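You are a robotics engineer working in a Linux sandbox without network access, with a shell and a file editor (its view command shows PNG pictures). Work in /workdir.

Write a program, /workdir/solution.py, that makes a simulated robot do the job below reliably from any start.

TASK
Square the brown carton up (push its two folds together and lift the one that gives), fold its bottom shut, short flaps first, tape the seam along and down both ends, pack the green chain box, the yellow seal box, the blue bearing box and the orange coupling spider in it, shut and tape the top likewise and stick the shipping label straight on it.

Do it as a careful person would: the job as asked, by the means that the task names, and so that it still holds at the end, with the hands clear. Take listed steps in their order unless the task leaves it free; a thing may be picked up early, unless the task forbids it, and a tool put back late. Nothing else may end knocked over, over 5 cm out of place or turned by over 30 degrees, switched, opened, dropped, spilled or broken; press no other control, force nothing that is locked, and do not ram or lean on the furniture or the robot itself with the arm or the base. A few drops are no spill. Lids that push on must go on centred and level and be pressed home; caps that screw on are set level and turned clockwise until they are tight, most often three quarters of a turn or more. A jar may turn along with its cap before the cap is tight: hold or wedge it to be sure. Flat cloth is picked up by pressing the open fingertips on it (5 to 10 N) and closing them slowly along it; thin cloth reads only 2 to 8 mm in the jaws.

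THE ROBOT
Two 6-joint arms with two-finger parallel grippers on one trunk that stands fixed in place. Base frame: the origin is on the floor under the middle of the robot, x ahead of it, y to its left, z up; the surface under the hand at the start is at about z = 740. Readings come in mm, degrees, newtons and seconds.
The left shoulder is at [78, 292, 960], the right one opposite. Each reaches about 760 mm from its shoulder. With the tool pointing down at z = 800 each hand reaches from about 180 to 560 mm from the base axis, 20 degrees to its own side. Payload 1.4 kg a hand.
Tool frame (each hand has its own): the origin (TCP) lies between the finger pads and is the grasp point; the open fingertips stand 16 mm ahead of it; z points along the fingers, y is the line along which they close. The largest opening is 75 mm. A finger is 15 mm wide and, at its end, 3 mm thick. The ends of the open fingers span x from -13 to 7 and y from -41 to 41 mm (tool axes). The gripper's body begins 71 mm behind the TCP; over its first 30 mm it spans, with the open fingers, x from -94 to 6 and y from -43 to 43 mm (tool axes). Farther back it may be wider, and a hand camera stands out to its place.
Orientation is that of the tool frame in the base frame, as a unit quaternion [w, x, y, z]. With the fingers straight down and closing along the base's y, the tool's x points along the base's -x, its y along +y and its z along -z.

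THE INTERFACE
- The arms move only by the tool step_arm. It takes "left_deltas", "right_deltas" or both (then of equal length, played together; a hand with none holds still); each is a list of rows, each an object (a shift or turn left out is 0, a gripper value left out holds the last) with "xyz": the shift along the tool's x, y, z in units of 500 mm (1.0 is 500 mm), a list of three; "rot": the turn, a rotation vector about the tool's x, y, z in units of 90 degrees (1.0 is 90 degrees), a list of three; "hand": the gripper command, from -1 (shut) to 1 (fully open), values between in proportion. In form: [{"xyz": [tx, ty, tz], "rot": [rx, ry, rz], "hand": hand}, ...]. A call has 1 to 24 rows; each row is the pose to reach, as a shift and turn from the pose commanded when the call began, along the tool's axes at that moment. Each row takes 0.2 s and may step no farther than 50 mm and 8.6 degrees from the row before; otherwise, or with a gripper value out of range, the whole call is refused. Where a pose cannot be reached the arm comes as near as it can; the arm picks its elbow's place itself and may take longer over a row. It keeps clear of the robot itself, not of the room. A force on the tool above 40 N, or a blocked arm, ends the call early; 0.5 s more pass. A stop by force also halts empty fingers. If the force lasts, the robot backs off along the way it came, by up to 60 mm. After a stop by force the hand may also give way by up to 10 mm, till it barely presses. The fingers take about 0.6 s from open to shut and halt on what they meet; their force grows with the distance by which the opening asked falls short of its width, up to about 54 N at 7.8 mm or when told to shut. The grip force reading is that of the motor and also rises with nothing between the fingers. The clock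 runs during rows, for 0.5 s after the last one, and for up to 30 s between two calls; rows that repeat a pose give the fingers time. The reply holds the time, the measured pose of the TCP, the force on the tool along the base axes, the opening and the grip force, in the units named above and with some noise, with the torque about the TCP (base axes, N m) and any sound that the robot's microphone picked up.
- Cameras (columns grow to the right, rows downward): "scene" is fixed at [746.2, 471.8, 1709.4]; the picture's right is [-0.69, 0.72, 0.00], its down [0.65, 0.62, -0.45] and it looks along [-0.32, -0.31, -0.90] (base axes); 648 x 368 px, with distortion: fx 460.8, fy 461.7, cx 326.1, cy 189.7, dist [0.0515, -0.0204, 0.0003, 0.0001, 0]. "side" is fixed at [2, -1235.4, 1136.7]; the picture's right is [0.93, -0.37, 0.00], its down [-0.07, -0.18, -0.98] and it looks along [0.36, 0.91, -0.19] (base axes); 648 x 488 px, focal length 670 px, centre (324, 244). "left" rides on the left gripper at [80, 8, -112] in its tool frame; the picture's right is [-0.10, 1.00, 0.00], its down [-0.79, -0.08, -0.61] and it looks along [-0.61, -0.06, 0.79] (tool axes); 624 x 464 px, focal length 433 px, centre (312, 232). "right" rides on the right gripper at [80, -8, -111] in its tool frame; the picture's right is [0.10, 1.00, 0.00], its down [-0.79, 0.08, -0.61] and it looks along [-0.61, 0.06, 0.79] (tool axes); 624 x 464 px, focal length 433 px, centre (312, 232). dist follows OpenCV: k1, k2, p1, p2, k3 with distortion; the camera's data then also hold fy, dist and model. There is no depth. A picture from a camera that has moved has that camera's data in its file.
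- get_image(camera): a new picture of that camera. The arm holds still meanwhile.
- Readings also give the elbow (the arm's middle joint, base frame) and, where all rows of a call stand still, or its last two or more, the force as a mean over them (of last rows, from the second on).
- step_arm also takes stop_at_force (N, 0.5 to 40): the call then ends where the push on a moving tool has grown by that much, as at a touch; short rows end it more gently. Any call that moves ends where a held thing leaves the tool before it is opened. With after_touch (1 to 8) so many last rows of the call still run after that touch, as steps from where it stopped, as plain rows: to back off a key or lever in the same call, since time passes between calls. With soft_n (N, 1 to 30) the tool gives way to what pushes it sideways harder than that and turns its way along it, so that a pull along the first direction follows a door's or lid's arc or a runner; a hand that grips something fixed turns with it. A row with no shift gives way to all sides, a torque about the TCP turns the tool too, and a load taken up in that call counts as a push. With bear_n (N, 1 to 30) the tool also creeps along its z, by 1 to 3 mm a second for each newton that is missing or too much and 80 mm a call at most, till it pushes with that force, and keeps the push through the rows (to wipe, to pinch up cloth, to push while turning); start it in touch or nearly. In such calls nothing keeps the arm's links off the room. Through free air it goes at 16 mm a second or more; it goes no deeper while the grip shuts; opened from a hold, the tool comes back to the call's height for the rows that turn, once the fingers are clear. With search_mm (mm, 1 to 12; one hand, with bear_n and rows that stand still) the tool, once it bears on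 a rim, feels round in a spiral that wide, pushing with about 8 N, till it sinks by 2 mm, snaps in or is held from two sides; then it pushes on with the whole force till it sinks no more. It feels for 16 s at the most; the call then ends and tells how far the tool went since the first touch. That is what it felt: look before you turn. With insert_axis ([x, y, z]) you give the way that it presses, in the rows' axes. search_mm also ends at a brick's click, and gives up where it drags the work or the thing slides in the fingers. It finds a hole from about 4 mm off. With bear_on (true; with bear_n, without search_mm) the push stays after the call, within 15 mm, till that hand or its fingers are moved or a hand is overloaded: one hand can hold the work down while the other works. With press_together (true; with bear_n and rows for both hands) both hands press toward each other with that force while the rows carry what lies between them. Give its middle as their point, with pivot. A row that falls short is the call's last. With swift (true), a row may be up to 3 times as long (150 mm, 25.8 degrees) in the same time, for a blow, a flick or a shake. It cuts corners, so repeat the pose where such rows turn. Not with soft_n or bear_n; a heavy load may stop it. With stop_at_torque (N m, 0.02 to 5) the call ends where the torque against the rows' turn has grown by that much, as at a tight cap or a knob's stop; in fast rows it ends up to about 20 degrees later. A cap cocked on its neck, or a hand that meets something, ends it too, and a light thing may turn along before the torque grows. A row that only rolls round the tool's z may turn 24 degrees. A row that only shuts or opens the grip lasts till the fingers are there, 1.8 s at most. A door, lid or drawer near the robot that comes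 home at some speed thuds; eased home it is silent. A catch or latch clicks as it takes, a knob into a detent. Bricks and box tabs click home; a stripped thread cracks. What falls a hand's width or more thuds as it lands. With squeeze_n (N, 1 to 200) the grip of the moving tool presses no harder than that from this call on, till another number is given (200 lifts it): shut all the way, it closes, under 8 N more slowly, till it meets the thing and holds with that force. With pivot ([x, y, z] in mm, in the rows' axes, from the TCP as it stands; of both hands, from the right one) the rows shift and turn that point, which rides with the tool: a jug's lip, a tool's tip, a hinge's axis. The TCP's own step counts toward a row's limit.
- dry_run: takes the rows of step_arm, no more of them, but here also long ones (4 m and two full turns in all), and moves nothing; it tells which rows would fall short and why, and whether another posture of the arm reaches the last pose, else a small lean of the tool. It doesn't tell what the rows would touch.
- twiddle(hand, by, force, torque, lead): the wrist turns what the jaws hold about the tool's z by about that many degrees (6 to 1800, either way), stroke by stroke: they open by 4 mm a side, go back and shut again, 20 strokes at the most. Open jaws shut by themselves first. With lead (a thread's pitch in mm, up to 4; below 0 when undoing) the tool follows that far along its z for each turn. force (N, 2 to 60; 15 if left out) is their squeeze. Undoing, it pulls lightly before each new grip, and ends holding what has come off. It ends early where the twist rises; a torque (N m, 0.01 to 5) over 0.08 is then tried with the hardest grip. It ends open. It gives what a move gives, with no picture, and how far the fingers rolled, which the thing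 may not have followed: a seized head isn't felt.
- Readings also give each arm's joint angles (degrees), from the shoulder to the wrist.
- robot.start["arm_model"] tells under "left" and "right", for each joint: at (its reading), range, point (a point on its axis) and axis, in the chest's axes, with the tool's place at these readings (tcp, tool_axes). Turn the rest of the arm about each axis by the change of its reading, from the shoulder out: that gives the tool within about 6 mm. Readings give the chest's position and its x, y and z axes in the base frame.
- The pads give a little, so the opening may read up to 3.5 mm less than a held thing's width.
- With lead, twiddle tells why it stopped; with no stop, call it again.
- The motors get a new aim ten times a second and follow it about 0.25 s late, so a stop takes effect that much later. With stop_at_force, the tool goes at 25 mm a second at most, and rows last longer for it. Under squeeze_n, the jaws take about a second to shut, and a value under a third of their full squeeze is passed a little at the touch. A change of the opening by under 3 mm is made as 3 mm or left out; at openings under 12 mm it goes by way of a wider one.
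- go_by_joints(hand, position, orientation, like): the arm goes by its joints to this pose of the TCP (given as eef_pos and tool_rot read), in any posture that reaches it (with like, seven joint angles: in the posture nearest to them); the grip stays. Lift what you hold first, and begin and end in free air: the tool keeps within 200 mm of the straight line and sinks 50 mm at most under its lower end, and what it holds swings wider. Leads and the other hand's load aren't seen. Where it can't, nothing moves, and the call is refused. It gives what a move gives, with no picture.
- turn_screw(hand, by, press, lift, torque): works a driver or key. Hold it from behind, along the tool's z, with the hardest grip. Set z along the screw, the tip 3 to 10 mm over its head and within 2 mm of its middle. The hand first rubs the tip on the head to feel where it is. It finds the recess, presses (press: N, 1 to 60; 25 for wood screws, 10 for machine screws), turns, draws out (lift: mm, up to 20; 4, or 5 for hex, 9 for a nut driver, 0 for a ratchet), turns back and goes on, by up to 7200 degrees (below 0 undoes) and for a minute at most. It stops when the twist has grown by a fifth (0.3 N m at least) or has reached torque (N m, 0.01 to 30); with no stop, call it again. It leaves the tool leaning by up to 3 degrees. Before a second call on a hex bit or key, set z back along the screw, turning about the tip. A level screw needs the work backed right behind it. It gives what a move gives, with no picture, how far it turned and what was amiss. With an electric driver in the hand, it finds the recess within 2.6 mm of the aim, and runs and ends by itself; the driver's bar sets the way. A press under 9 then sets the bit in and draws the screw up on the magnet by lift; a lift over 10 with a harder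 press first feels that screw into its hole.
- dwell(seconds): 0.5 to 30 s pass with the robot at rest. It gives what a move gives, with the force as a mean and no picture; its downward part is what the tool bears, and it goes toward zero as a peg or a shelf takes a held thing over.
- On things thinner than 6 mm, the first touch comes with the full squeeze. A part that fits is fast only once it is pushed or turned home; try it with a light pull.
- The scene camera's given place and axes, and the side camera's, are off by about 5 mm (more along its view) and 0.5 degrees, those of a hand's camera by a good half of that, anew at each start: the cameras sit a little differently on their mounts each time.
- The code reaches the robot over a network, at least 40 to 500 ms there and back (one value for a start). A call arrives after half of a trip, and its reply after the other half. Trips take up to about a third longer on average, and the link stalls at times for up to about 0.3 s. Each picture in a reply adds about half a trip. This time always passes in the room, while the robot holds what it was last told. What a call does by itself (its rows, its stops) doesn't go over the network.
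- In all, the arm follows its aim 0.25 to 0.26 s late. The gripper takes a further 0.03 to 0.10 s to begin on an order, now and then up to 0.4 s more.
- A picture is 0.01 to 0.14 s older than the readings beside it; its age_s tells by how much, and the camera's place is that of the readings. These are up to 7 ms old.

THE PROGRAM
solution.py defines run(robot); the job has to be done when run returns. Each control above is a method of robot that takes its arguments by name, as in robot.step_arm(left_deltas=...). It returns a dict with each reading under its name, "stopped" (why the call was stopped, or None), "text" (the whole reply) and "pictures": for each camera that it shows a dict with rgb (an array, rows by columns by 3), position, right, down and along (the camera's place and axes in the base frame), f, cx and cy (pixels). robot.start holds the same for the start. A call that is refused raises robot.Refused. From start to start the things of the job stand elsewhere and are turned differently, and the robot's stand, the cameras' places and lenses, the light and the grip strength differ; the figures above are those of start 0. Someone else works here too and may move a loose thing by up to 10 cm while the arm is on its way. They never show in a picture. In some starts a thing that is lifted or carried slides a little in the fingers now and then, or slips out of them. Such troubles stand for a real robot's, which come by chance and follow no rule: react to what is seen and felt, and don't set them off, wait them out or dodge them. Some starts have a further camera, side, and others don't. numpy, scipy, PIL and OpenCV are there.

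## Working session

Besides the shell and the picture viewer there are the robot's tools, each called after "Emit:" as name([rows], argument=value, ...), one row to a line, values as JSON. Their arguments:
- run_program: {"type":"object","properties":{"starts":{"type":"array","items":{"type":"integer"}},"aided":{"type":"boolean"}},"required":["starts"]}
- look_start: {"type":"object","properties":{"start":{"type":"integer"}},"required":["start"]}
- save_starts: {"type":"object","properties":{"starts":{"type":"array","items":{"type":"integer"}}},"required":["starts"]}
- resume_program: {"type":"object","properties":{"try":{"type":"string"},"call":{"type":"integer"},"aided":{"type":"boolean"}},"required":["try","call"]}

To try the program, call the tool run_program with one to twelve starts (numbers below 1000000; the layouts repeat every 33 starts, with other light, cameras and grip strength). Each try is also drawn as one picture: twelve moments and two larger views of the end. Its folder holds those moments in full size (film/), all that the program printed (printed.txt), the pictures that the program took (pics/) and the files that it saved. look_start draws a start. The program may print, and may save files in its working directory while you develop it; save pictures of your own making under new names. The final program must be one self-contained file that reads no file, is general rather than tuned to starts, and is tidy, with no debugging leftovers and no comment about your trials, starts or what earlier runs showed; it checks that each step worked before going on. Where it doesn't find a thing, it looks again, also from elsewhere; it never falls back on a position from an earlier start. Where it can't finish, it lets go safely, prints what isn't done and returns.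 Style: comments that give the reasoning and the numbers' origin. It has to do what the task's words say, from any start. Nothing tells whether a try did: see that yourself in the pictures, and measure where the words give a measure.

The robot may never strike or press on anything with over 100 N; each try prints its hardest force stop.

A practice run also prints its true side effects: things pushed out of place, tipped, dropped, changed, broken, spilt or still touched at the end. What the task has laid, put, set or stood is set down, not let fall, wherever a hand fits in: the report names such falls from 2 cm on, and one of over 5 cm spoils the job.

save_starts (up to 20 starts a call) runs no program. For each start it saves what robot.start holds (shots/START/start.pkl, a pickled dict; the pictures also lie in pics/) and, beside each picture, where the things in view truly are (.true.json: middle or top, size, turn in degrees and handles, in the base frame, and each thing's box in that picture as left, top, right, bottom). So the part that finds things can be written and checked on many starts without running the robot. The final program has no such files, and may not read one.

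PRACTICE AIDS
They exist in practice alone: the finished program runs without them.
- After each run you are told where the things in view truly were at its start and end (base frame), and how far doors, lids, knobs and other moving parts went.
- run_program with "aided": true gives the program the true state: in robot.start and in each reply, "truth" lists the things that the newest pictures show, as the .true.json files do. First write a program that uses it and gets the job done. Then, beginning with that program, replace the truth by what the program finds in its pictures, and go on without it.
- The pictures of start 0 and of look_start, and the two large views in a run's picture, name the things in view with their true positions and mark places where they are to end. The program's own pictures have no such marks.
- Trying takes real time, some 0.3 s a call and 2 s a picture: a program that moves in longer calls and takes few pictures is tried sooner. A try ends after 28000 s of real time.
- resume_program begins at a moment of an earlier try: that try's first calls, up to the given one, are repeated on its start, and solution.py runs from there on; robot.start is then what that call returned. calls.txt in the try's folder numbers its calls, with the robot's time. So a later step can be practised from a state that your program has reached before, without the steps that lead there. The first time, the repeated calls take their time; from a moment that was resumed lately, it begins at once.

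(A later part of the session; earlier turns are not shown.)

```bash
cd /workdir && cat src/c_rig.py src/h_carton.py
```

```text
# -------------------------------------------------------------------- motion

REST = vec(-10, -30, 75, 80, 90, 0)     # a posture high up and out of the other arm's way
# Detours keep off the joints' ends, and off the stretched elbow, where straight steps of the tool go astray.
FREE_RANGE = RANGE + vec((8, -8), (8, -8), (28, -10), (8, -8), (8, -8), (8, -8))


class Aim:
    """Where a hand is to be, its opening, and the forces that it is to exert there as (point, force)."""

    def __init__(self, p, R, opening=None, pushes=()):
        self.p, self.R, self.opening, self.pushes = p, R, opening, list(pushes)
        self.tip = p + R @ FINGERTIP


def at_tip(tip, R, opening=None, force=None):
    return Aim(tip - R @ FINGERTIP, R, opening, [] if force is None else [(tip, force)])


def tool(towards, lean=0.0, roll=0.0):
    """Tool axes with the fingers down and the camera on the side `towards`. A lean swings the fingertips to that
    side, and a roll swings them to its left."""
    return turn(Z * towards) @ turn(Y * -lean) @ vec(X, -Y, -Z) @ turn(X * roll)


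class Rig:
    """Both arms: their readings, straight moves, and planned moves that keep clear of things."""

    def __init__(self, robot):
        self.robot = robot
        self.left, self.right = self.arms = Arm('left'), Arm('right')
        # The plate and the mast of the robot's own stand, and the wall to the left of the bench.
        self.fixtures = [Box((0, 0, 800), (143, 400, 100)), Box((-60, 0, 1200), (55, 55, 400)),
                         Box((400, 830, 1000), (900, 100, 900))]
        self.bench = self.carton = self.gun = self.feeder = None
        self.things, self.heard, self.doubts = [], [], []
        self.random = np.random.default_rng(0)
        self.read(robot.start)
        for arm in self.arms:
            arm.aim = arm.read_pose

    def other(self, arm):
        return self.right if arm is self.left else self.left

    def read(self, reply):
        self.reply = reply
        for arm in self.arms:
            arm.reading = vec(*reply[arm.name + '_joint angles'])[JOINTS]
            w, x, y, z = reply[arm.name + '_tool_rot']
            arm.read_pose = vec(*reply[arm.name + '_eef_pos']), Rotation.from_quat([x, y, z, w]).as_matrix()
            arm.force = vec(*reply[arm.name + '_force'])
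            arm.opening = reply[arm.name + '_grip_width']
        if reply.get('heard'):
            self.heard.append(str(reply['heard']))
        return reply

    def hears(self, sound):
        return any(sound in heard for heard in self.heard)

    def anchor(self, arm):
        """Rows count from the commanded pose. A stop sets that to a measured one, which is then known only to
        within the arm's sag; a move by joints to where the hand is makes it exact again."""
        p, R = arm.read_pose
        x, y, z, w = Rotation.from_matrix(R).as_quat()
        try:
            self.read(self.robot.go_by_joints(hand=arm.name, position=p.tolist(), orientation=[w, x, y, z],
                                              like=np.insert(arm.reading, 2, 0).tolist()))
            arm.aim, arm.adrift = (p, R), False
        except self.robot.Refused:
            pass

    def command(self, arm, aim):
        """The pose to ask for, so that the soft arm truly gets to the aim and pushes as told."""
        q, spare = arm.ik(aim.p, aim.R)
        if spare < -12:
            raise Trouble(f'the {arm.name} hand cannot reach {np.round(aim.p)}')
        give = sum((arm.give(q, point, force) for point, force in aim.pushes), np.zeros(6))
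        return arm.chain(np.clip(q + give + arm.trim - arm.offset, RANGE[:, 0] + 1, RANGE[:, 1] - 1)) + (aim.opening,)

    def move(self, aims, step=25.0, hold=0, **options):
        """Straight moves through each hand's aims, in step with each other. True if nothing stopped them."""
        aims = {arm: way if isinstance(way, list) else [way] for arm, way in aims.items()}
        return self.play({arm: [self.command(arm, aim) for aim in way] for arm, way in aims.items()},
                         step, hold, **options)

    def play(self, poses, step=25.0, hold=0, **options):
        """Cut commanded poses into rows of `step` mm at most (8 degrees per 40 mm) and send them."""
        rows, last = {arm: [] for arm in poses}, {arm: arm.aim for arm in poses}
        for stage in zip(*poses.values()):
            legs = {arm: (*last[arm], p - last[arm][0], rotvec(last[arm][1].T @ R), opening)
                    for arm, (p, R, opening) in zip(poses, stage)}
            count = max(1, *(math.ceil(max(norm(leg[2]) / step, norm(leg[3]) / min(8, step / 2)))
                             for leg in legs.values()))
            for arm, (p, R, shift, spin, opening) in legs.items():
                rows[arm] += [(p + shift * k / count, R @ turn(spin * k / count), opening)
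                              for k in range(1, count + 1)]
                last[arm] = rows[arm][-1][:2]
        for way in rows.values():
            way += way[-1:] * hold
        for first in range(0, len(next(iter(rows.values()))), 24):
            deltas = {}
            for arm, way in rows.items():
                p0, R0 = arm.aim
                deltas[arm.name + '_deltas'] = [
                    {'xyz': ((p - p0) @ R0 / 500).tolist(), 'rot': (rotvec(R0.T @ R) / 90).tolist(),
                     **({} if opening is None else {'hand': float(np.clip(opening / 37.5 - 1, -1, 1))})}
                    for p, R, opening in way[first:first + 24]]
                arm.aim = way[first:first + 24][-1][:2]
            idle = {arm: arm.read_pose for arm in self.arms if arm not in rows}
            reply = self.read(self.robot.step_arm(**deltas, **options))
            short = any('out of reach' in key for key in reply)
            # A stop makes both hands' measured poses the commanded ones; a row that falls short ends the call.
            for arm in self.arms if reply['stopped'] else rows if short else ():
                arm.aim, arm.adrift = idle.get(arm, arm.read_pose), True
            for arm in self.arms:
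                if arm.held and arm.opening < arm.held.kind.width - 12:
                    arm.held.pose[:2] = arm.balls(arm.q)[0][-len(arm.load):, :2].mean(0)
                    raise Slipped(f'the {self.release(arm).name} slipped out of the fingers')
            if reply['stopped'] or short:
                return False
        return True

    def settle(self, aims, within=1.2, tries=4):
        """Trim out what gravity and the joints' friction leave between free hands and their aims."""
        for _ in range(tries):
            off = [arm for arm, aim in aims.items() if norm(aim.tip - arm.tip) > within and arm.force[2] < 12]
            if not off:
                break
            for arm in off:
                arm.trim = np.clip(arm.trim + 0.9 * (arm.ik(aims[arm].p, aims[arm].R)[0] - arm.q), -4, 4)
            self.move({arm: aims[arm] for arm in off}, hold=1)

    def correct(self, arm, error):
        """Trim a hand's later moves by this shift."""
        p, R = arm.pose
        arm.trim = arm.trim + arm.ik(p + error, R)[0] - arm.ik(p, R)[0]

    def release(self, arm):
        thing, arm.held, arm.load = arm.held, None, np.zeros((0, 4))
        return thing

    def grip(self, arm, opening, **options):
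        return self.play({arm: [(*arm.aim, opening)]}, hold=3, **options)

    def shift(self, shifts, step=25.0, **options):
        """Move hands by so much from where they are commanded."""
        return self.play({arm: [(arm.aim[0] + d, arm.aim[1], None)] for arm, d in shifts.items()}, step, **options)

    def relax(self, *arms):
        """Take the push out of hands that press on something, leaving them where they are."""
        self.play({arm: [(*arm.read_pose, None)] for arm in arms}, step=15)

    def wait(self, seconds):
        self.read(self.robot.dwell(seconds=seconds))

    def boxes(self, ignore=()):
        ignore = [*ignore, self.left.held, self.right.held]
        return self.fixtures + [box for thing in self.things if thing not in ignore for box in thing.boxes()]

    def room(self, ways, ignore=()):
        """Over all the hands' aims: the least joint travel to spare, and the least gap to what is not to be touched."""
        postures = {arm: arm.ik(vec(*(aim.p for aim in way)), vec(*(aim.R for aim in way))) for arm, way in ways.items()}
        spare = min(spare.min() for _, spare in postures.values())
        if spare < -12:
            return spare, spare
        return spare, min(self.clearance(arm, postures[arm][0], max(aim.opening or 0 for aim in way), ignore,
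                                         postures.get(self.other(arm), [REST])[0], low=True).min()
                          for arm, way in ways.items())

    def clearance(self, arm, q, opening=None, ignore=(), partner=None, low=False):
        """Least gap between the arm in postures q and the table, the things, the fixtures and the other arm.
        With `low`, the fingers and their load are meant to be at the table."""
        centres, radii = arm.balls(q, opening)
        gap = (centres[..., 2] - TABLE - radii)[..., HAND_BODY if low else slice(None)].min(-1)
        for box in self.boxes(ignore):
            gap = np.minimum(gap, (box.distance(centres[..., 2:, :]) - radii[2:]).min(-1))
        other = self.other(arm)
        theirs, their_radii = other.balls(other.q if partner is None else partner)
        squared = ((centres ** 2).sum(-1)[..., None] + (theirs ** 2).sum(-1)[..., None, :]
                   - 2 * centres @ np.swapaxes(theirs, -1, -2))
        # The robot itself keeps its links some 50 mm from the other arm, and refuses to come nearer.
        wider = np.maximum(*np.ix_(*(50 * (np.arange(len(sizes)) < 10) for sizes in (radii, their_radii))))
        gap = np.minimum(gap, (np.sqrt(np.maximum(squared, 0)) - radii[:, None] - their_radii - wider).min((-1, -2)))
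        own = norm(centres[..., 12:, None, :] - centres[..., None, :4, :]) - radii[12:, None] - radii[:4]
        return np.minimum(gap, own.min((-1, -2)))

    def route(self, arm, goal, opening, margin=25.0):
        """Corners of a way through joint space; the margin shrinks toward ends that have less."""
        start = arm.q
        ends = self.clearance(arm, np.array([start, goal]), opening)
        t = np.linspace(0, 1, 14)[:, None]

        def free(corners):
            q = corners[:, :-1, None] + t * np.diff(corners, axis=1)[:, :, None]
            q = q.reshape(len(corners), -1, 6)
            p = arm.fk(q)[0]
            need = np.minimum(margin, np.minimum(ends[0] - 3 + 0.15 * norm(p - p[:, :1]),
                                                 ends[1] - 3 + 0.15 * norm(p - p[:, -1:])))
            return (self.clearance(arm, q, opening) >= need).all(1)

        def best_near(way, spread):
            corners = np.repeat(way, 150 // len(way), 0)
            noise = self.random.normal(0, spread, (150, 1, 6)) + self.random.normal(0, spread / 2, corners[:, 2:].shape)
            corners[:, 1:-1] = np.clip(corners[:, 1:-1] + noise, *FREE_RANGE.T)
            good = corners[free(corners)]
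            # What is carried is kept low, where a slip does it no harm.
            cost = np.abs(np.diff(good, axis=1)).max(-1).sum(-1) + bool(arm.held) * arm.fk(good)[0][..., 2].max(-1)
            return good[cost.argmin()] if len(good) else None

        if free(np.linspace(start, goal, 3)[None])[0]:
            return [goal]
        for spread, count in ((10, 1), (8, 2), (20, 1), (15, 2), (30, 1), (25, 2), (40, 2), (25, 3), (40, 3)):
            straight = np.linspace(start, goal, count + 2)
            way = best_near(straight[None], spread)
            if way is not None:
                for _ in range(2 * bool(arm.held)):
                    shorter = best_near(np.linspace(way, straight, 6), 3)
                    way = way if shorter is None else shorter
                return list(way[1:])
        return None

    def go(self, arm, goal, opening=None):
        """Bring a hand through free air to an aim or a posture."""
        if arm.tip[2] < TABLE + 25:
            self.shift({arm: 50 * Z}, 12)
        arm.trim, step = np.zeros(6), 30 if len(arm.load) else 42
        if isinstance(goal, Aim):
            opening, final = goal.opening, self.command(arm, goal)
            goal = arm.ik(goal.p, goal.R)[0]
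        else:
            final = arm.chain(goal - arm.offset) + (opening,)
        for _ in range(3):
            if arm.adrift:
                self.anchor(arm)
            corners = self.route(arm, goal, max(arm.opening, opening or 0))
            if corners is None:
                raise Trouble(f'no free way for the {arm.name} arm')
            poses, q = [], arm.q
            for corner in corners:
                p, R = arm.fk(np.linspace(q, corner, 20))
                length = max(norm(np.diff(p, axis=0)).sum() / step,
                             norm(rotvec(np.swapaxes(R[:-1], 1, 2) @ R[1:])).sum() * 6 / step)
                for posture in np.linspace(q, corner, math.ceil(length * 1.1) + 1)[1:]:
                    poses.append(arm.chain(posture - arm.offset) + (opening,))
                q = corner
            if self.play({arm: poses[:-1] + [final]}, step=48, hold=1):
                return
        raise Trouble(f'the {arm.name} arm was stopped on its way')



# ------------------------------------------------------- squaring and turning

SEAM = 160.0     # the seam's heading for taping: the one at which the right wrist reaches the whole stroke


def match(shots, carton, span, swing, opened, flaps):
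    """A copy of the carton fitted to the shots, and the share of its edges that they show."""
    seen = carton.moved(carton.pose)
    for shot in shots:
        shot.wobble[:] = 0
    search(shots, seen, span, range(-swing, swing + 1, 3), 3 + span / 70, 12)
    unknowns = [(seen.pose, vec(8, 8, 4)), (seen.opened, opened), (seen.flaps, flaps)]
    unknowns += [(shot.wobble, WOBBLE) for shot in shots]
    share = fit(shots, seen, unknowns, (16, 12, 8, 5, 3, 3))
    for k in np.flatnonzero(np.broadcast_to(flaps, 8) > 10):
        sweep(shots, seen, seen.flaps, k, np.arange(0, 110, 2.5))
        share = fit(shots, seen, unknowns, (5, 3))
    return share, seen


def watch(rig, carton, opened=0.0, flaps=0.0, otherwise=()):
    """Measure the carton's pose with the free hands' cameras, and with it its squareness and flaps, given these
    spreads. If it is not seen at once, it is sought farther afield, and also lying as one of `otherwise`."""
    for span, swing, distance in ((24, 9, (300, 430)), (130, 36, (380, 500)), (220, 90, (420, 560))):
        shots = [look(rig, arm, carton.points(), distance, 40) for arm in rig.arms if not arm.held]
        share, seen = max((match(shots, guess, span, swing, opened, flaps) for guess in [carton, *otherwise * (span > 24)]),
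                          key=lambda found: found[0])
        if share > 0.55:
            vars(carton).update(vars(seen))
            return shots
    raise Trouble('the carton is not seen as it should be')


def roomiest(rig, carton, options):
    """The hands' ways with the most room, each hand's taken from any of the options, and that room.
    15 degrees or mm are as good as more, and then the earlier option wins."""
    def room(ways):
        return min(15, *rig.room(ways, [carton]))

    own = [sorted(({arm: ways[arm]} for ways in options), key=room, reverse=True)[:3] for arm in options[0]]
    best = max(({**a, **b} for a in own[0] for b in own[-1]) if len(own) > 1 else own[0], key=room)
    return best, room(best)


def best_ways(rig, carton, options):
    ways, room = roomiest(rig, carton, options)
    if room < -2:
        raise Trouble('there is no room to work on the carton')
    return ways


def bring(rig, aims):
    """Bring both hands to their aims through free air, in whichever order is free."""
    order = sorted(aims, key=lambda arm: rig.clearance(rig.other(arm), rig.other(arm).q,
                                                       partner=arm.ik(aims[arm].p, aims[arm].R)[0]), reverse=True)
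    first, second = order[0], rig.other(order[0])
    if second not in aims or rig.clearance(second, second.q, partner=first.ik(aims[first].p, aims[first].R)[0]) < 15:
        rig.go(second, REST)
    for arm in order:
        rig.go(arm, aims[arm])


def part(ways, first, last=None):
    """One aim of each hand's way, or a stretch of them."""
    return {arm: way[first] if last is None else way[first:last] for arm, way in ways.items()}


def on_bench(point, R, height):
    """Where the shut fingertips are when their lowest corner is so high above the bench at this point."""
    return vec(*point[:2], TABLE + height + np.abs(R[2, :2]) @ (6, 3))


def touch_bench(rig):
    """Lower both hands till each feels the bench: the calibration leaves its height uncertain by some 6 mm."""
    rig.shift({arm: -3 * Z for arm in rig.arms}, 3, hold=1)
    free = {arm: arm.force[2] for arm in rig.arms}
    for _ in range(8):
        shifts = {arm: -2.5 * Z for arm in rig.arms if arm.force[2] < free[arm] + 3}
        if shifts:
            rig.shift(shifts, 2.5, hold=1)


def sliding(rig, carton, goal, across, pitch):
    """Ways to slide the flat or the shut carton between the fingertips, set on it along the heading `across`."""
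    lengthwise, ways = abs(wrap(across - carton.pose[2], 180)) < 45, {}
    if carton.opened[0] < 45:
        half, level, roll, force = (LONG + SHORT) / 2 if lengthwise else HINGE[LONG] + FLAP, 1, 22, 3
    else:
        half, level, roll, force = SHORT / 2 + BOARD + 3, 62, 32, 6
    for arm in rig.arms:
        def aim(share, off, height, push=0):
            pose = carton.pose + (goal - carton.pose) * share
            line = across + pose[2] - carton.pose[2]
            out, R = heading(line) * arm.side, tool(line + 90, -pitch, roll * arm.side)
            return at_tip(on_bench(pose[:2] + out[:2] * (half + off), R, level + height), R, 0, -out * push)

        ways[arm] = ([aim(0, 16, 50), aim(0, 16, 11), aim(0, 14, 0), aim(0, 0, 0, force)]
                     + [aim(share, 0, 0, force) for share in np.linspace(0, 1, 7)[1:]] + [aim(1, 14, 1), aim(1, 20, 70)])
    return ways


def slide(rig, carton, goal, across):
    ways = best_ways(rig, carton, [sliding(rig, carton, goal, across, pitch) for pitch in (0, 12, 24, 36, -12, -24)])
    bring(rig, part(ways, 0))
    rig.move(part(ways, 1), 15)
    rig.settle(part(ways, 1))
    if carton.opened[0] < 45:
        touch_bench(rig)
        for arm, aim in part(ways, 2).items():
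            rig.correct(arm, Z * (arm.tip[2] + 1.5 - aim.tip[2]))
    rig.move(part(ways, 2), 6)
    rig.move(part(ways, 3), 6, hold=1)
    rig.move(part(ways, 4, -2), 14, hold=1)
    rig.move(part(ways, -2, 99), 12)
    carton.pose = goal
    watch(rig, carton)


def flat_goals(rig, carton):
    """Where the flat carton goes, step by step: it is turned by 45 degrees at a time, and only where its corners
    (219 mm from its middle) miss the card (420 mm behind the bench's edge)."""
    spot, yaw = rig.bench.spot, -90 + wrap(carton.pose[2] + 90)
    turning = vec(min(spot[0], rig.bench.front + 170), spot[1] + 40)
    return [vec(*turning, angle) for angle in (yaw, (yaw - 90) / 2)] * int(abs(yaw + 90) > 40) + [vec(spot[0], spot[1] + 40, -90)]


def clear_the_way(rig, carton):
    """Move the gun and the goods out of the reach of the carton and of the hands that work on it."""
    spot = rig.bench.spot
    keep_off = [Box(spot + (-20, 40, 0), (175, 305, 100))]
    poses = [carton.pose] + flat_goals(rig, carton)
    for a, b in zip(poses, poses[1:]):
        for pose in np.linspace(a, a + (b - a) * (1, 1, 0) + (0, 0, wrap(b[2] - a[2])), 4):
            keep_off.append(Box((*pose[:2], TABLE), (245 if len(poses) == 2 else 205, 145 if len(poses) == 2 else 190, 100), turn(Z * pose[2])))
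    gun, goods = rig.gun, [thing for thing in rig.things if thing.name in GOODS]
    if in_the_way(gun, keep_off):
        set_aside(rig, rig.right, gun, carrying_grasps(), keep_off, [TAPING_GRASP], carrying_grasps()[:8])
    rig.go(rig.right, REST, 75)
    for good in sorted(goods, key=lambda good: norm(good.point() - rig.left.base)):
        if in_the_way(good, keep_off):
            set_aside(rig, rig.left, good, good_grasps(good), keep_off, good_grasps(good, [15], [0]),
                      good_grasps(good, [-30, -15, 0], [0]))


def slide_flat(rig, carton):
    """Bring the flat carton to the work spot, its folds to the sides and its bottom flaps toward the robot."""
    watch(rig, carton)
    for _ in range(6):
        goals = flat_goals(rig, carton)
        goal = goals[0] if len(goals) == 1 or norm(goals[0][:2] - carton.pose[:2]) > 30 else goals[1]
        spin = wrap(goal[2] - carton.pose[2])
        if len(goals) == 1 and norm(goal[:2] - carton.pose[:2]) < 18 and abs(spin) < 6:
            return
        spin = np.clip(spin, -50, 50)
        across = 90 + wrap(carton.pose[2] + spin / 2, 90) - spin / 2
        slide(rig, carton, vec(*goal[:2], carton.pose[2] + spin), across)
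    raise Trouble('the flat carton could not be slid to the work spot')
```

```bash
cd /workdir && cat src/o_job.py src/n_label.py; grep -n "\.spot(\|sight(\|\.pin(\|find(rig" src/*.py | grep -v "^src/[fg]_"; cat dev/tsight.py
```

```text
# ------------------------------------------------------------------- the job

def put_gun_back(rig, carton):
    """Return the gun to where it first lay, or as near to it as the carton leaves room."""
    arm, gun = rig.right, rig.gun
    rig.go(rig.left, REST)
    grasps = carrying_grasps()
    homes = gun.home + vec(*((x, y, 0) for y in (0, -15, -30) for x in (0, -15, 15)))
    rooms = np.array([np.minimum(ease(rig, arm, gun, homes, grasp), 6) for grasp in grasps])
    best = rooms.max(0).argmax()
    grasps = [grasp for grasp, room in zip(grasps, rooms[:, best]) if room > rooms.max() - 4]
    for _ in range(6):
        find(rig, arm, gun)
        if norm(gun.pose[:2] - gun.home[:2]) < 40 and abs(wrap(gun.pose[2] - gun.home[2])) < 15:
            return
        both = usable(rig, arm, gun, grasps)
        if not both:
            set_aside(rig, arm, gun, carrying_grasps(), [], grasps)
        elif pick(rig, arm, gun, both[0]):
            put(rig, arm, homes[best])
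    raise Trouble('the tape gun could not be put back')


def closing(end):
    return [(f'turn the carton for its {end} short flaps', lambda rig, carton: turn_to(rig, carton, 90)),
            (f'fold the {end} short flaps', fold_short_flaps),
            (f'turn the carton for its {end} long flaps', lambda rig, carton: turn_to(rig, carton, SEAM)),
            (f'fold the {end} long flaps', fold_long_flaps),
            (f'tape the {end} seam', tape_seam)]


JOB = [('clear the work spot', clear_the_way),
       ('slide the flat carton to it', slide_flat),
       ('square the carton up', square_up),
       ('stand it bottom up', lambda rig, carton: stand(rig, carton, 1)),
       *closing('bottom'),
       ('stand it on its bottom', lambda rig, carton: stand(rig, carton, -1)),
       ('pack the goods', pack),
       *closing('top'),
       ('stick the label on', stick_label),
       ('put the tape gun back', put_gun_back)]


def withdraw(rig):
    """Lift both hands off the work, set down what they carry where it was taken, and bring them to rest."""
    rig.relax(*rig.arms)
    for arm in rig.arms:
        try:
            rig.shift({arm: Z * np.clip(RIM + 40 - arm.tip[2], 0, 160)}, 12)
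            if arm.held:
                put(rig, arm, arm.held.pose.copy())
        except Trouble as trouble:
            print(f'While letting go: {trouble}.')
    for arm in rig.arms:
        try:
            rig.go(arm, REST)
        except Trouble as trouble:
            print(f'While letting go: {trouble}.')


def attempt(rig, step):
    """Do a step. Each one starts from what is seen, so after trouble it can be begun anew."""
    for tries_left in (2, 1, 0):
        try:
            if tries_left < 2:
                withdraw(rig)
                watch(rig, rig.carton, opened=3, flaps=upper_flaps(rig.carton, 12, 12) * (rig.carton.axes[2, 2] ** 2 > 0.5))
            return step(rig, rig.carton)
        except Trouble as trouble:
            if not tries_left:
                raise
            print(f'Trying again: {trouble}.')


def run(robot):
    rig, to_do = Rig(robot), list(JOB)
    try:
        survey(rig)
        while to_do:
            attempt(rig, to_do[0][1])
            to_do.pop(0)
    except (Trouble, robot.Refused) as trouble:
        print(f'Stopped: {trouble}. Not done: ' + '; '.join(name for name, _ in to_do) + '.')
    withdraw(rig)
    for doubt in rig.doubts:
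        print(f'Not confirmed: {doubt}.')


# ----------------------------------------------------------------- labelling

PINCH = 14.0    # how much of the label's free end, which overhangs the feeder by 22 mm, is taken


def label_place(carton):
    """Where the label's middle goes, on a long flap as the card shows it, and the heading along which it is laid."""
    ahead = carton.lengthwise(30)
    return carton.middle + Z * (HINGE[LONG] + BOARD) + heading(ahead - 90) * 30, ahead


class Pinched:
    """The label in the right fingers. They point along it and `dip` degrees down, close on its faces, and have the
    camera on one `side`. `slip` holds how far it sits too far ahead and to the left, its turn, and its droop."""

    def __init__(self, arm, side, dip):
        self.arm, self.level = arm, tool(-90 * side, 0, (90 - dip) * side)
        self.slip = vec(0, 0, 0, dip + 11)

    @property
    def axes(self):
        """Its axes in the tool's."""
        return self.level.T @ turn(Y * self.slip[3]) @ turn(Z * self.slip[2])

    def points(self, count=3):
        """A grid over it, in the tool's axes."""
        middle = vec(LABEL_LENGTH / 2 - PINCH + self.slip[0], self.slip[1], 0)
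        return FINGERTIP + patch(middle, (LABEL_LENGTH / 2, LABEL_WIDTH / 2), 0, count) @ self.axes.T

    def blocks(self):
        p, R = self.arm.pose
        return [(p + R @ self.points().mean(0), R @ self.axes, (LABEL_LENGTH / 2, LABEL_WIDTH / 2, 0.2))]

    def peeling(self, feeder):
        """The way to the label's free end, and up with it at 55 degrees."""
        free = LABEL_LENGTH - PINCH
        path = ((-40, 25, 34), (-24, 0, 34), (0, 0, 34), (free * (1 - cos(55)), free * sin(55), 0), (60, free + 45, 0))
        return [at_tip(feeder.point(PINCH - LABEL_LENGTH / 2 + x, 0, LABEL_HEIGHT + z), feeder.axes @ self.level, opening)
                for x, z, opening in path]

    def laying(self, carton):
        """The way that sets the label's far end on the carton, swings the rest down round it, and draws the opened
        fingers back. They stop 12 degrees short of flat, as lower down they would kink the label."""
        (middle, ahead), free = label_place(carton), LABEL_LENGTH - PINCH + self.slip[0]
        R = turn(Z * ahead) @ turn(Y * self.slip[3]) @ self.axes.T
        # Bowed as it is, the label ends up 9 mm short of where a straight one would.
        far = middle + turn(Z * ahead) @ vec(LABEL_LENGTH / 2 + 9, -self.slip[1], 0)
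        path = [(self.slip[3], 0, 35, 0)] + [(angle, 0, 0, 0) for angle in np.linspace(self.slip[3], 12, 5)]
        path += [(12, 12, 0, 12), (12, 30, 4, 12), (12, 50, 20, 12)]
        return [at_tip(far - heading(ahead) * (free * cos(angle) + back) + Z * (free * sin(angle) + up), R, opening)
                for angle, back, up, opening in path]

    def measure(self, rig):
        """Look with the other hand how it hangs. False if the fingers are empty."""
        p, R = self.arm.pose
        points = p + self.points(7) @ R.T
        for _ in range(3):
            shot = look(rig, rig.other(self.arm), points, (260, 360), 55, facing=R @ self.axes[:, 2])
            pixels = project(shot.camera, points[shot.shows(points, shot.camera)])[0]
            if len(pixels) > 20 and COLOURS['white'](*shot.sample(shot.hues, pixels[None])[0].T).mean() > 0.25:
                break
        else:
            return False
        planned = self.slip.copy()
        for k, span in ((1, 16), (0, 14), (2, 24), (1, 8)):
            sweep([shot], self, self.slip, k, self.slip[k] + np.arange(-span, span + 1, 2.0))
        if fit([shot], self, [(self.slip, vec(6, 6, 6, 4)), (shot.wobble, WOBBLE)], (10, 6, 4, 3), 4.0) < 0.5:
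            self.slip[:] = planned
        return True


def dabbing(rig, carton, middle, ahead, places):
    """The left hand's way to press the label on, place by place. A wipe would drag the light carton along."""
    def way(R):
        tips = [middle + turn(Z * ahead) @ vec(u, v, 0) for u, v in places]
        dabs = [at_tip(tip + Z * up, R, 0, -Z * force) for tip in tips for up, force in ((13, 0), (0, 7), (0, 7), (13, 0))]
        return {rig.left: [at_tip(tips[0] + Z * 45, R, 0), *dabs, at_tip(tips[-1] + Z * 45, R, 0)]}

    return best_ways(rig, carton, [way(tool(180, -pitch, roll)) for roll in (20, 35) for pitch in (25, 35, 15)])[rig.left]


def peel(rig, carton, feeder):
    """Take the label off the feeder and hold it over the carton, which is first turned to suit the grasp."""
    arm = rig.right
    rig.go(rig.left, REST)
    find(rig, arm, feeder)
    held = max((Pinched(arm, side, dip) for dip in (38, 46) for side in (1, -1)),
               key=lambda held: min(9, *rig.room({arm: held.peeling(feeder)}, [feeder])))
    for _ in range(3):
        was = carton.lengthwise(30)
        spin = max((0, 30, 45, 60, -30), key=lambda spin: min(15, *rig.room(
            {arm: held.laying(carton.moved(carton.pose + (0, 0, spin)))}, [carton])))
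        if spin == 0:
            break
        slide(rig, carton, vec(*rig.bench.spot[:2], carton.pose[2] + spin), was + 90)
        rig.go(rig.left, REST)
        find(rig, arm, feeder)
    way = held.peeling(feeder)
    rig.go(arm, way[0])
    for aim, step in ((way[1], 10), (way[2], 6)):
        rig.move({arm: aim}, step)
        rig.settle({arm: aim}, 1.5, 2)
    rig.grip(arm, 0, squeeze_n=20)
    rig.move({arm: way[3:]}, 6)
    arm.load = np.column_stack([held.points(), np.full(9, 12)])
    rig.go(arm, held.laying(carton)[0])
    rig.settle({arm: held.laying(carton)[0]})
    return held


def lay(rig, carton, held):
    """Lay the label down. The left hand holds its far end while the right one lets go."""
    left, right = rig.arms
    way, dabs = held.laying(carton), dabbing(rig, carton, *label_place(carton), [(40, 0)])
    rig.move({right: way[0]}, 10)
    rig.settle({right: way[0]})
    rig.move({right: way[1:6]}, 6, hold=1)
    rig.release(right)
    rig.go(left, dabs[0])
    rig.move({left: dabs[1]}, 12)
    rig.settle({left: dabs[1]}, 2.0, 2)
    rig.move({left: dabs[2]}, 6, hold=2)
    rig.grip(right, 12, squeeze_n=200)
    rig.move({right: way[6:]}, 5, hold=1)
    rig.go(right, REST)
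    rig.move({left: dabs[4:]}, 10)


def press_on(rig, carton, middle, ahead, places):
    dabs = dabbing(rig, carton, middle, ahead, places)
    rig.go(rig.left, dabs[0])
    rig.move({rig.left: dabs[1]}, 12)
    rig.settle({rig.left: dabs[1]}, 2.0, 2)
    rig.move({rig.left: dabs[2:]}, 7)


def stuck_label(rig, carton):
    """The label as it is seen on the carton, or None."""
    (middle, ahead), label = label_place(carton), Thing('label')
    plan = Plan(middle[:2] - 180, middle[:2] + 180, 3.0)
    for _ in range(3):
        label.pose[:] = *middle[:2], ahead
        shot = look(rig, rig.left, patch(middle, (90, 60), ahead), (240, 340), 55)
        fit([shot], carton, [(shot.wobble, 3 * WOBBLE)], (10, 6, 4))
        if label.spot([shot], plan, norm(plan.xy - middle[:2]) < 60) > 0.3 and label.pin([shot]) > 0.52:
            return label
    return None


def stick_label(rig, carton):
    for _ in range(3):
        held = peel(rig, carton, rig.feeder)
        if held.measure(rig):
            break
        rig.release(rig.right)
    else:
        raise Trouble('the label does not come off the feeder')
    lay(rig, carton, held)
    middle, ahead = label_place(carton)
    press_on(rig, carton, middle, ahead, [(u, 0) for u in (42, 53, *range(31, -58, -11))])
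    label = stuck_label(rig, carton)
    if label is None:
        raise Trouble('the label is not seen on the carton')
    press_on(rig, carton, vec(*label.pose[:2], middle[2]), label.pose[2],
             [(u * side, 24 * side) for side in (1, -1) for u in range(-50, 51, 20)])
    skew = abs(wrap(label.pose[2] - ahead, 180))
    if skew > 8:
        rig.doubts.append(f'the label is {skew:.0f} degrees askew')
src/m_pack.py:98:            find(rig, arm, good)
src/n_label.py:88:    find(rig, arm, feeder)
src/n_label.py:99:        find(rig, arm, feeder)
src/n_label.py:147:        if label.spot([shot], plan, norm(plan.xy - middle[:2]) < 60) > 0.3 and label.pin([shot]) > 0.52:
src/o_job.py:15:        find(rig, arm, gun)
# replays the sightings of logged runs with the present finder
import sys; sys.path.insert(0,'dev')
from v import *
import re,ast
for d in sys.argv[1:]:
    rig=load(d+'/k0'); sh=shots(d,rig); res=[]; marks=[(int(l.split()[2]),l.split()[1]) for l in open(f'runs/{d}/log.txt') if l.startswith('MARK k')]
    b=S.bench_edges([s for n,s in sh.items() if marks[0][0]-56<n<marks[0][0]]); 
    for l in open(f'runs/{d}/log.txt'):
        m=re.match(r'   sight (\d+) (......) (True|False) (\S+) \[(.*?)\] (.*)',l)
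        if not m or not m[6].strip() or m[2] in('tape g','label '): continue
        n=int(m[1]); r=load(d+'/'+[k for c,k in marks if c<n][-1]); r.left,r.right=r.arms=rig.arms; r.bench=S.Bench(*b)
        t=[t for t in r.things if t.name.startswith(m[2].strip())]
        if not t: continue
        t=t[0]; T,yaw=ast.literal_eval(m[6]); t.pose[:]=T[0]+10,T[1]-10,yaw+5
        r.things=[x for x in r.things if x is t or x.name=='carton']
        if not sh[n].shows(t.point(z=20)[None],sh[n].camera)[0]: continue
        ok=S.sight(r,t,sh[n]); res.append(m[2][0]+m[3][0]+('T' if ok else 'F')+('!%d@%d'%(S.norm(t.pose[:2]-T[:2]),n) if ok and S.norm(t.pose[:2]-T[:2])>25 else '')+('' if ok else str(n)))
    print(d,np.array(b),*res)
```

```bash
cd /workdir && cat dev/ed.py && cat dev/all.py && cat src/z_dev.py | head -95
```

```text
def sub(f,a,b,n=1):
    s=open('/workdir/src/'+f).read(); assert s.count(a)>=1,(f,a); s=s.replace(a,b) if n==0 else s.replace(a,b,n); open('/workdir/src/'+f,'w').write(s)
def cut(f,a,b,new):
    """replace from the start of a up to the start of b (b None: the end)"""
    s=open('/workdir/src/'+f).read(); i=s.index(a); j=len(s) if b is None else s.index(b,i); open('/workdir/src/'+f,'w').write(s[:i]+new+s[j:])
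spy('roomiest',lambda r,*a:round(r[1])) if 0 else 0
spy('look_in',lambda r,*a:{k[:4]:round(v) for k,v in r.items()})
spy('draw_near',lambda r,rig,a,t,g:t.name)
spy('push_folds',lambda r,rig,c,t:f'tilt {t} {r}')
spy('stuck_label',lambda r,rig,c:f'{SHARE[0]:.2f} {r and r.pose} {label_place(c)} {tr(rig,"label feeder")}')
_pm=Pinched.measure
def pm(s,rig):
    r=_pm(s,rig); P('   pinched',rig.robot.n,r,'%.2f'%SHARE[0],s.slip,tr(rig,'label feeder')); return r
Pinched.measure=pm
_run=Stroke.run
def srun(s):
    rig=s.rig; f=s.roll; L=[]
    def roll(*a,**k):
        n=len(rig.heard); e=f(*a,**k); r=s.held.point(ROLLER)-s.carton.middle-Z*(HINGE[LONG]+BOARD); h=' '.join(rig.heard[n:])
        L.append('%d/%d/%d'%(r@s.along,r@heading(s.seam-90),r[2])+'*'*h.count('rip')+'S'*h.count('snap')); return e
    s.roll=roll
    try: _run(s)
    finally: P('   stroke',rig.robot.n,*L[3:14]); P('         ',*L[14:])
Stroke.run=srun
print=lambda *a,_p=print,**k: _p(*a,**k) if 'file' in k else (_p(*a),P('PRINT',*a))
def main(rig):
    if not FROM: survey(rig); rig.k=0; P(vars(rig.bench),rig.carton.pose); mark(rig,'k0')
    if rig.carton is None: rig.gun,rig.feeder,*_,rig.carton=rig.things
    while rig.k<(UNTIL or len(JOB)):
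        P('##',rig.k,JOB[rig.k][0]); attempt(rig,JOB[rig.k][1]); rig.k+=1; mark(rig,f'k{rig.k}')
    withdraw(rig); P('DONE',rig.doubts,peek(rig))
_lu=line_up
def line_up(t,*a):
    p=t.pose.copy(); r=_lu(t,*a); P('   line_up',r,'%.2f'%SHARE[0],t.pose-p); return r

import pickle,os,io,time,traceback
np.set_printoptions(precision=1,suppress=True,linewidth=200)
LOG=open('log.txt','w'); T0=time.time()
def P(*a): print(*a,file=LOG,flush=True)
class Counted:
    def __init__(s,r,n=0): s._r=r; s.n=n; s.start=r.start; s.Refused=r.Refused; s.truth={t['name']:t for t in r.start.get('truth',[])}; s.fresh=dict(s.truth); s.t=r.start.get('time_s',0)
    def __getattr__(s,k):
        f=getattr(s._r,k)
        def g(**a):
            s.n+=1; r=f(**a); T={t['name']:t for t in r.get('truth',[])}
            if k!='get_image' and 'left_eef_pos' in r:
                s.t=r['time_s']
                ex={k_[:40]:v for k_,v in r.items() if not k_.startswith(('left_','right_','chest','left joints','right joints','hardest','stops so')) and k_ not in('arm_model','time_s','text','pictures','truth','stopped')}
                who='/'.join(fr.name for fr in traceback.extract_stack()[:-1] if fr.name not in('run','play','g','<module>','<listcomp>') and 'solution' in fr.filename)[-60:]
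                with open('trace.txt','a') as f_: print(s.n,round(r['time_s']),who,*[f"{h[0].upper()}{np.round(r[h+'_eef_pos']).astype(int)} F{np.round(r[h+'_force']).astype(int)} g{r[h+'_grip_width']:.0f}" for h in('left','right')],r.get('stopped') or '',ex or '',file=f_)
                if r.get('stopped') or (ex and not(list(ex)==['heard'] and set(ex['heard'].split(', '))<={'rip','snap'})): P(' !',s.n,who[-40:],(r.get('stopped') or '')[:70],str(ex or '')[:130])
            s.truth.update(T); s.fresh=dict(s.fresh,**T) if k=='get_image' else T
            return r
        return g
class Pk(pickle.Pickler):
    def persistent_id(s,o):
        if isinstance(o,Counted): return 'ROBOT'
        if isinstance(o,type) and o.__name__ in('Rig','Arm','Box','Thing','Carton','Bench','Grasp','Aim','Shot') : return o.__name__
def dump(o,f):
    with open(f,'wb') as f: Pk(f).dump(o)
def load(f,robot=None):
    u=pickle.Unpickler(open(f,'rb')); u.persistent_load=lambda k: robot if k=='ROBOT' else globals()[k]; return u.load()
def mark(rig,name):
    rig.wait(0.5); rep,rig.reply=rig.reply,{}; dump((rig.robot.n,rig,rig.robot.truth),name+'.pkl'); rig.reply=rep
    P('MARK',name,rig.robot.n,'t=%.0f real=%.0f'%(rig.robot.t,time.time()-T0))
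_snap=snap
def snap(rig,arm):
    s=_snap(rig,arm)
    with open('shots.pkl','ab') as f: pickle.dump((rig.robot.n,arm.name,s.reading,cv2.imencode('.jpg',s.rgb,[1,97])[1],s.hiding),f)
    return s
def spy(name,show):
    f=globals()[name]
    def g(*a,**k):
        r=f(*a,**k); P('  ',name,a[0].robot.n if isinstance(a[0],Rig) else '',show(r,*a,**k)); return r
    globals()[name]=g
def tr(rig,name):
    t=rig.robot.truth.get({'tape gun':'red tape gun','label feeder':'shipping label'}.get(name,name)); 
    return (np.round(t.get('centre',t.get('top'))).astype(int).tolist(),t['yaw']) if t else ''
def angles(rig):
    return ' '.join(''.join(w[0] for w in n.split()[2:])+f"={t['now']:.0f}" for n,t in sorted(rig.robot.truth.items()) if 'now' in t and 'carton' in n and (abs(t['now'])>2.5) and ('flap' in n or 'left wall' in n))
_fit=fit; SHARE=[0]
def fit(*a,**k): SHARE[0]=_fit(*a,**k); return SHARE[0]
spy('sight',lambda r,rig,t,s:f'{t.name[:6]} {r} {SHARE[0]:.2f} {t.pose} {tr(rig,t.name)}')
spy('pick',lambda r,rig,a,t,g:f'{t.name[:6]} {r} g{a.opening:.0f}')
spy('put',lambda r,rig,a,p:f'{p}')
spy('watch',lambda r,rig,c,*a,**k:f'{SHARE[0]:.2f} {c.pose} op{c.opened} {np.round(c.flaps).astype(int) if c.flaps.any() else ""} | {angles(rig)}')
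FROM=None; UNTIL=None
def run(robot):
    r=Counted(robot)
    try:
        if FROM:
            r.n,rig,T=load('/workdir/runs/'+FROM+'.pkl',r); r.truth=dict(T,**r.truth); rig.reply={}
            for a in rig.arms: a.adrift=getattr(a,'adrift',True)
        else: rig=Rig(r)
        main(rig)
    except Exception:
        P(traceback.format_exc()[-700:])
        try: mark(rig,'crash')
        except Exception: pass
def steps(rig,*L):
    for f in L:
        f(rig,*rig.things[-1:]); mark(rig,f.__name__)
def verbose(show):
    """log a line after every play()"""
    f=Rig.play
    def g(rig,*a,**k):
        r=f(rig,*a,**k); who=[fr.name for fr in traceback.extract_stack()[:-1] if 'solution' in fr.filename and fr.name not in('move','g','shift','grip')][-1]
        if who not in('go',): P('   ',rig.robot.n,who,show(rig))
        return r
    Rig.play=g
def peek(rig,cam='scene'):
    rig.robot.get_image(camera=cam); c=rig.robot.truth.get('brown carton',{}); return f"{np.round(c.get('centre',0)).astype(int)} {angles(rig)}"
def gunlog():
    f=Stroke.roll
    def roll(s,*a,**k):
        rig=s.rig; n=len(rig.heard); e=f(s,*a,**k); r=s.held.point(ROLLER)-s.carton.middle-Z*(HINGE[LONG]+BOARD)
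        P('     roll',rig.robot.n,np.round(a[-1]).astype(int).tolist(),np.round([r@s.along,r@heading(s.seam-90),r[2]]).astype(int).tolist(),round(e),*rig.heard[n:])
        return e
    Stroke.roll=roll
_measure=InHand.measure
def measure(s,rig,*a):
    r=_measure(s,rig,*a); P('   measure',rig.robot.n,r,'%.2f'%SHARE[0],s.slip); return r
InHand.measure=measure
spy('bare_stretches',lambda r,*a:r)
```

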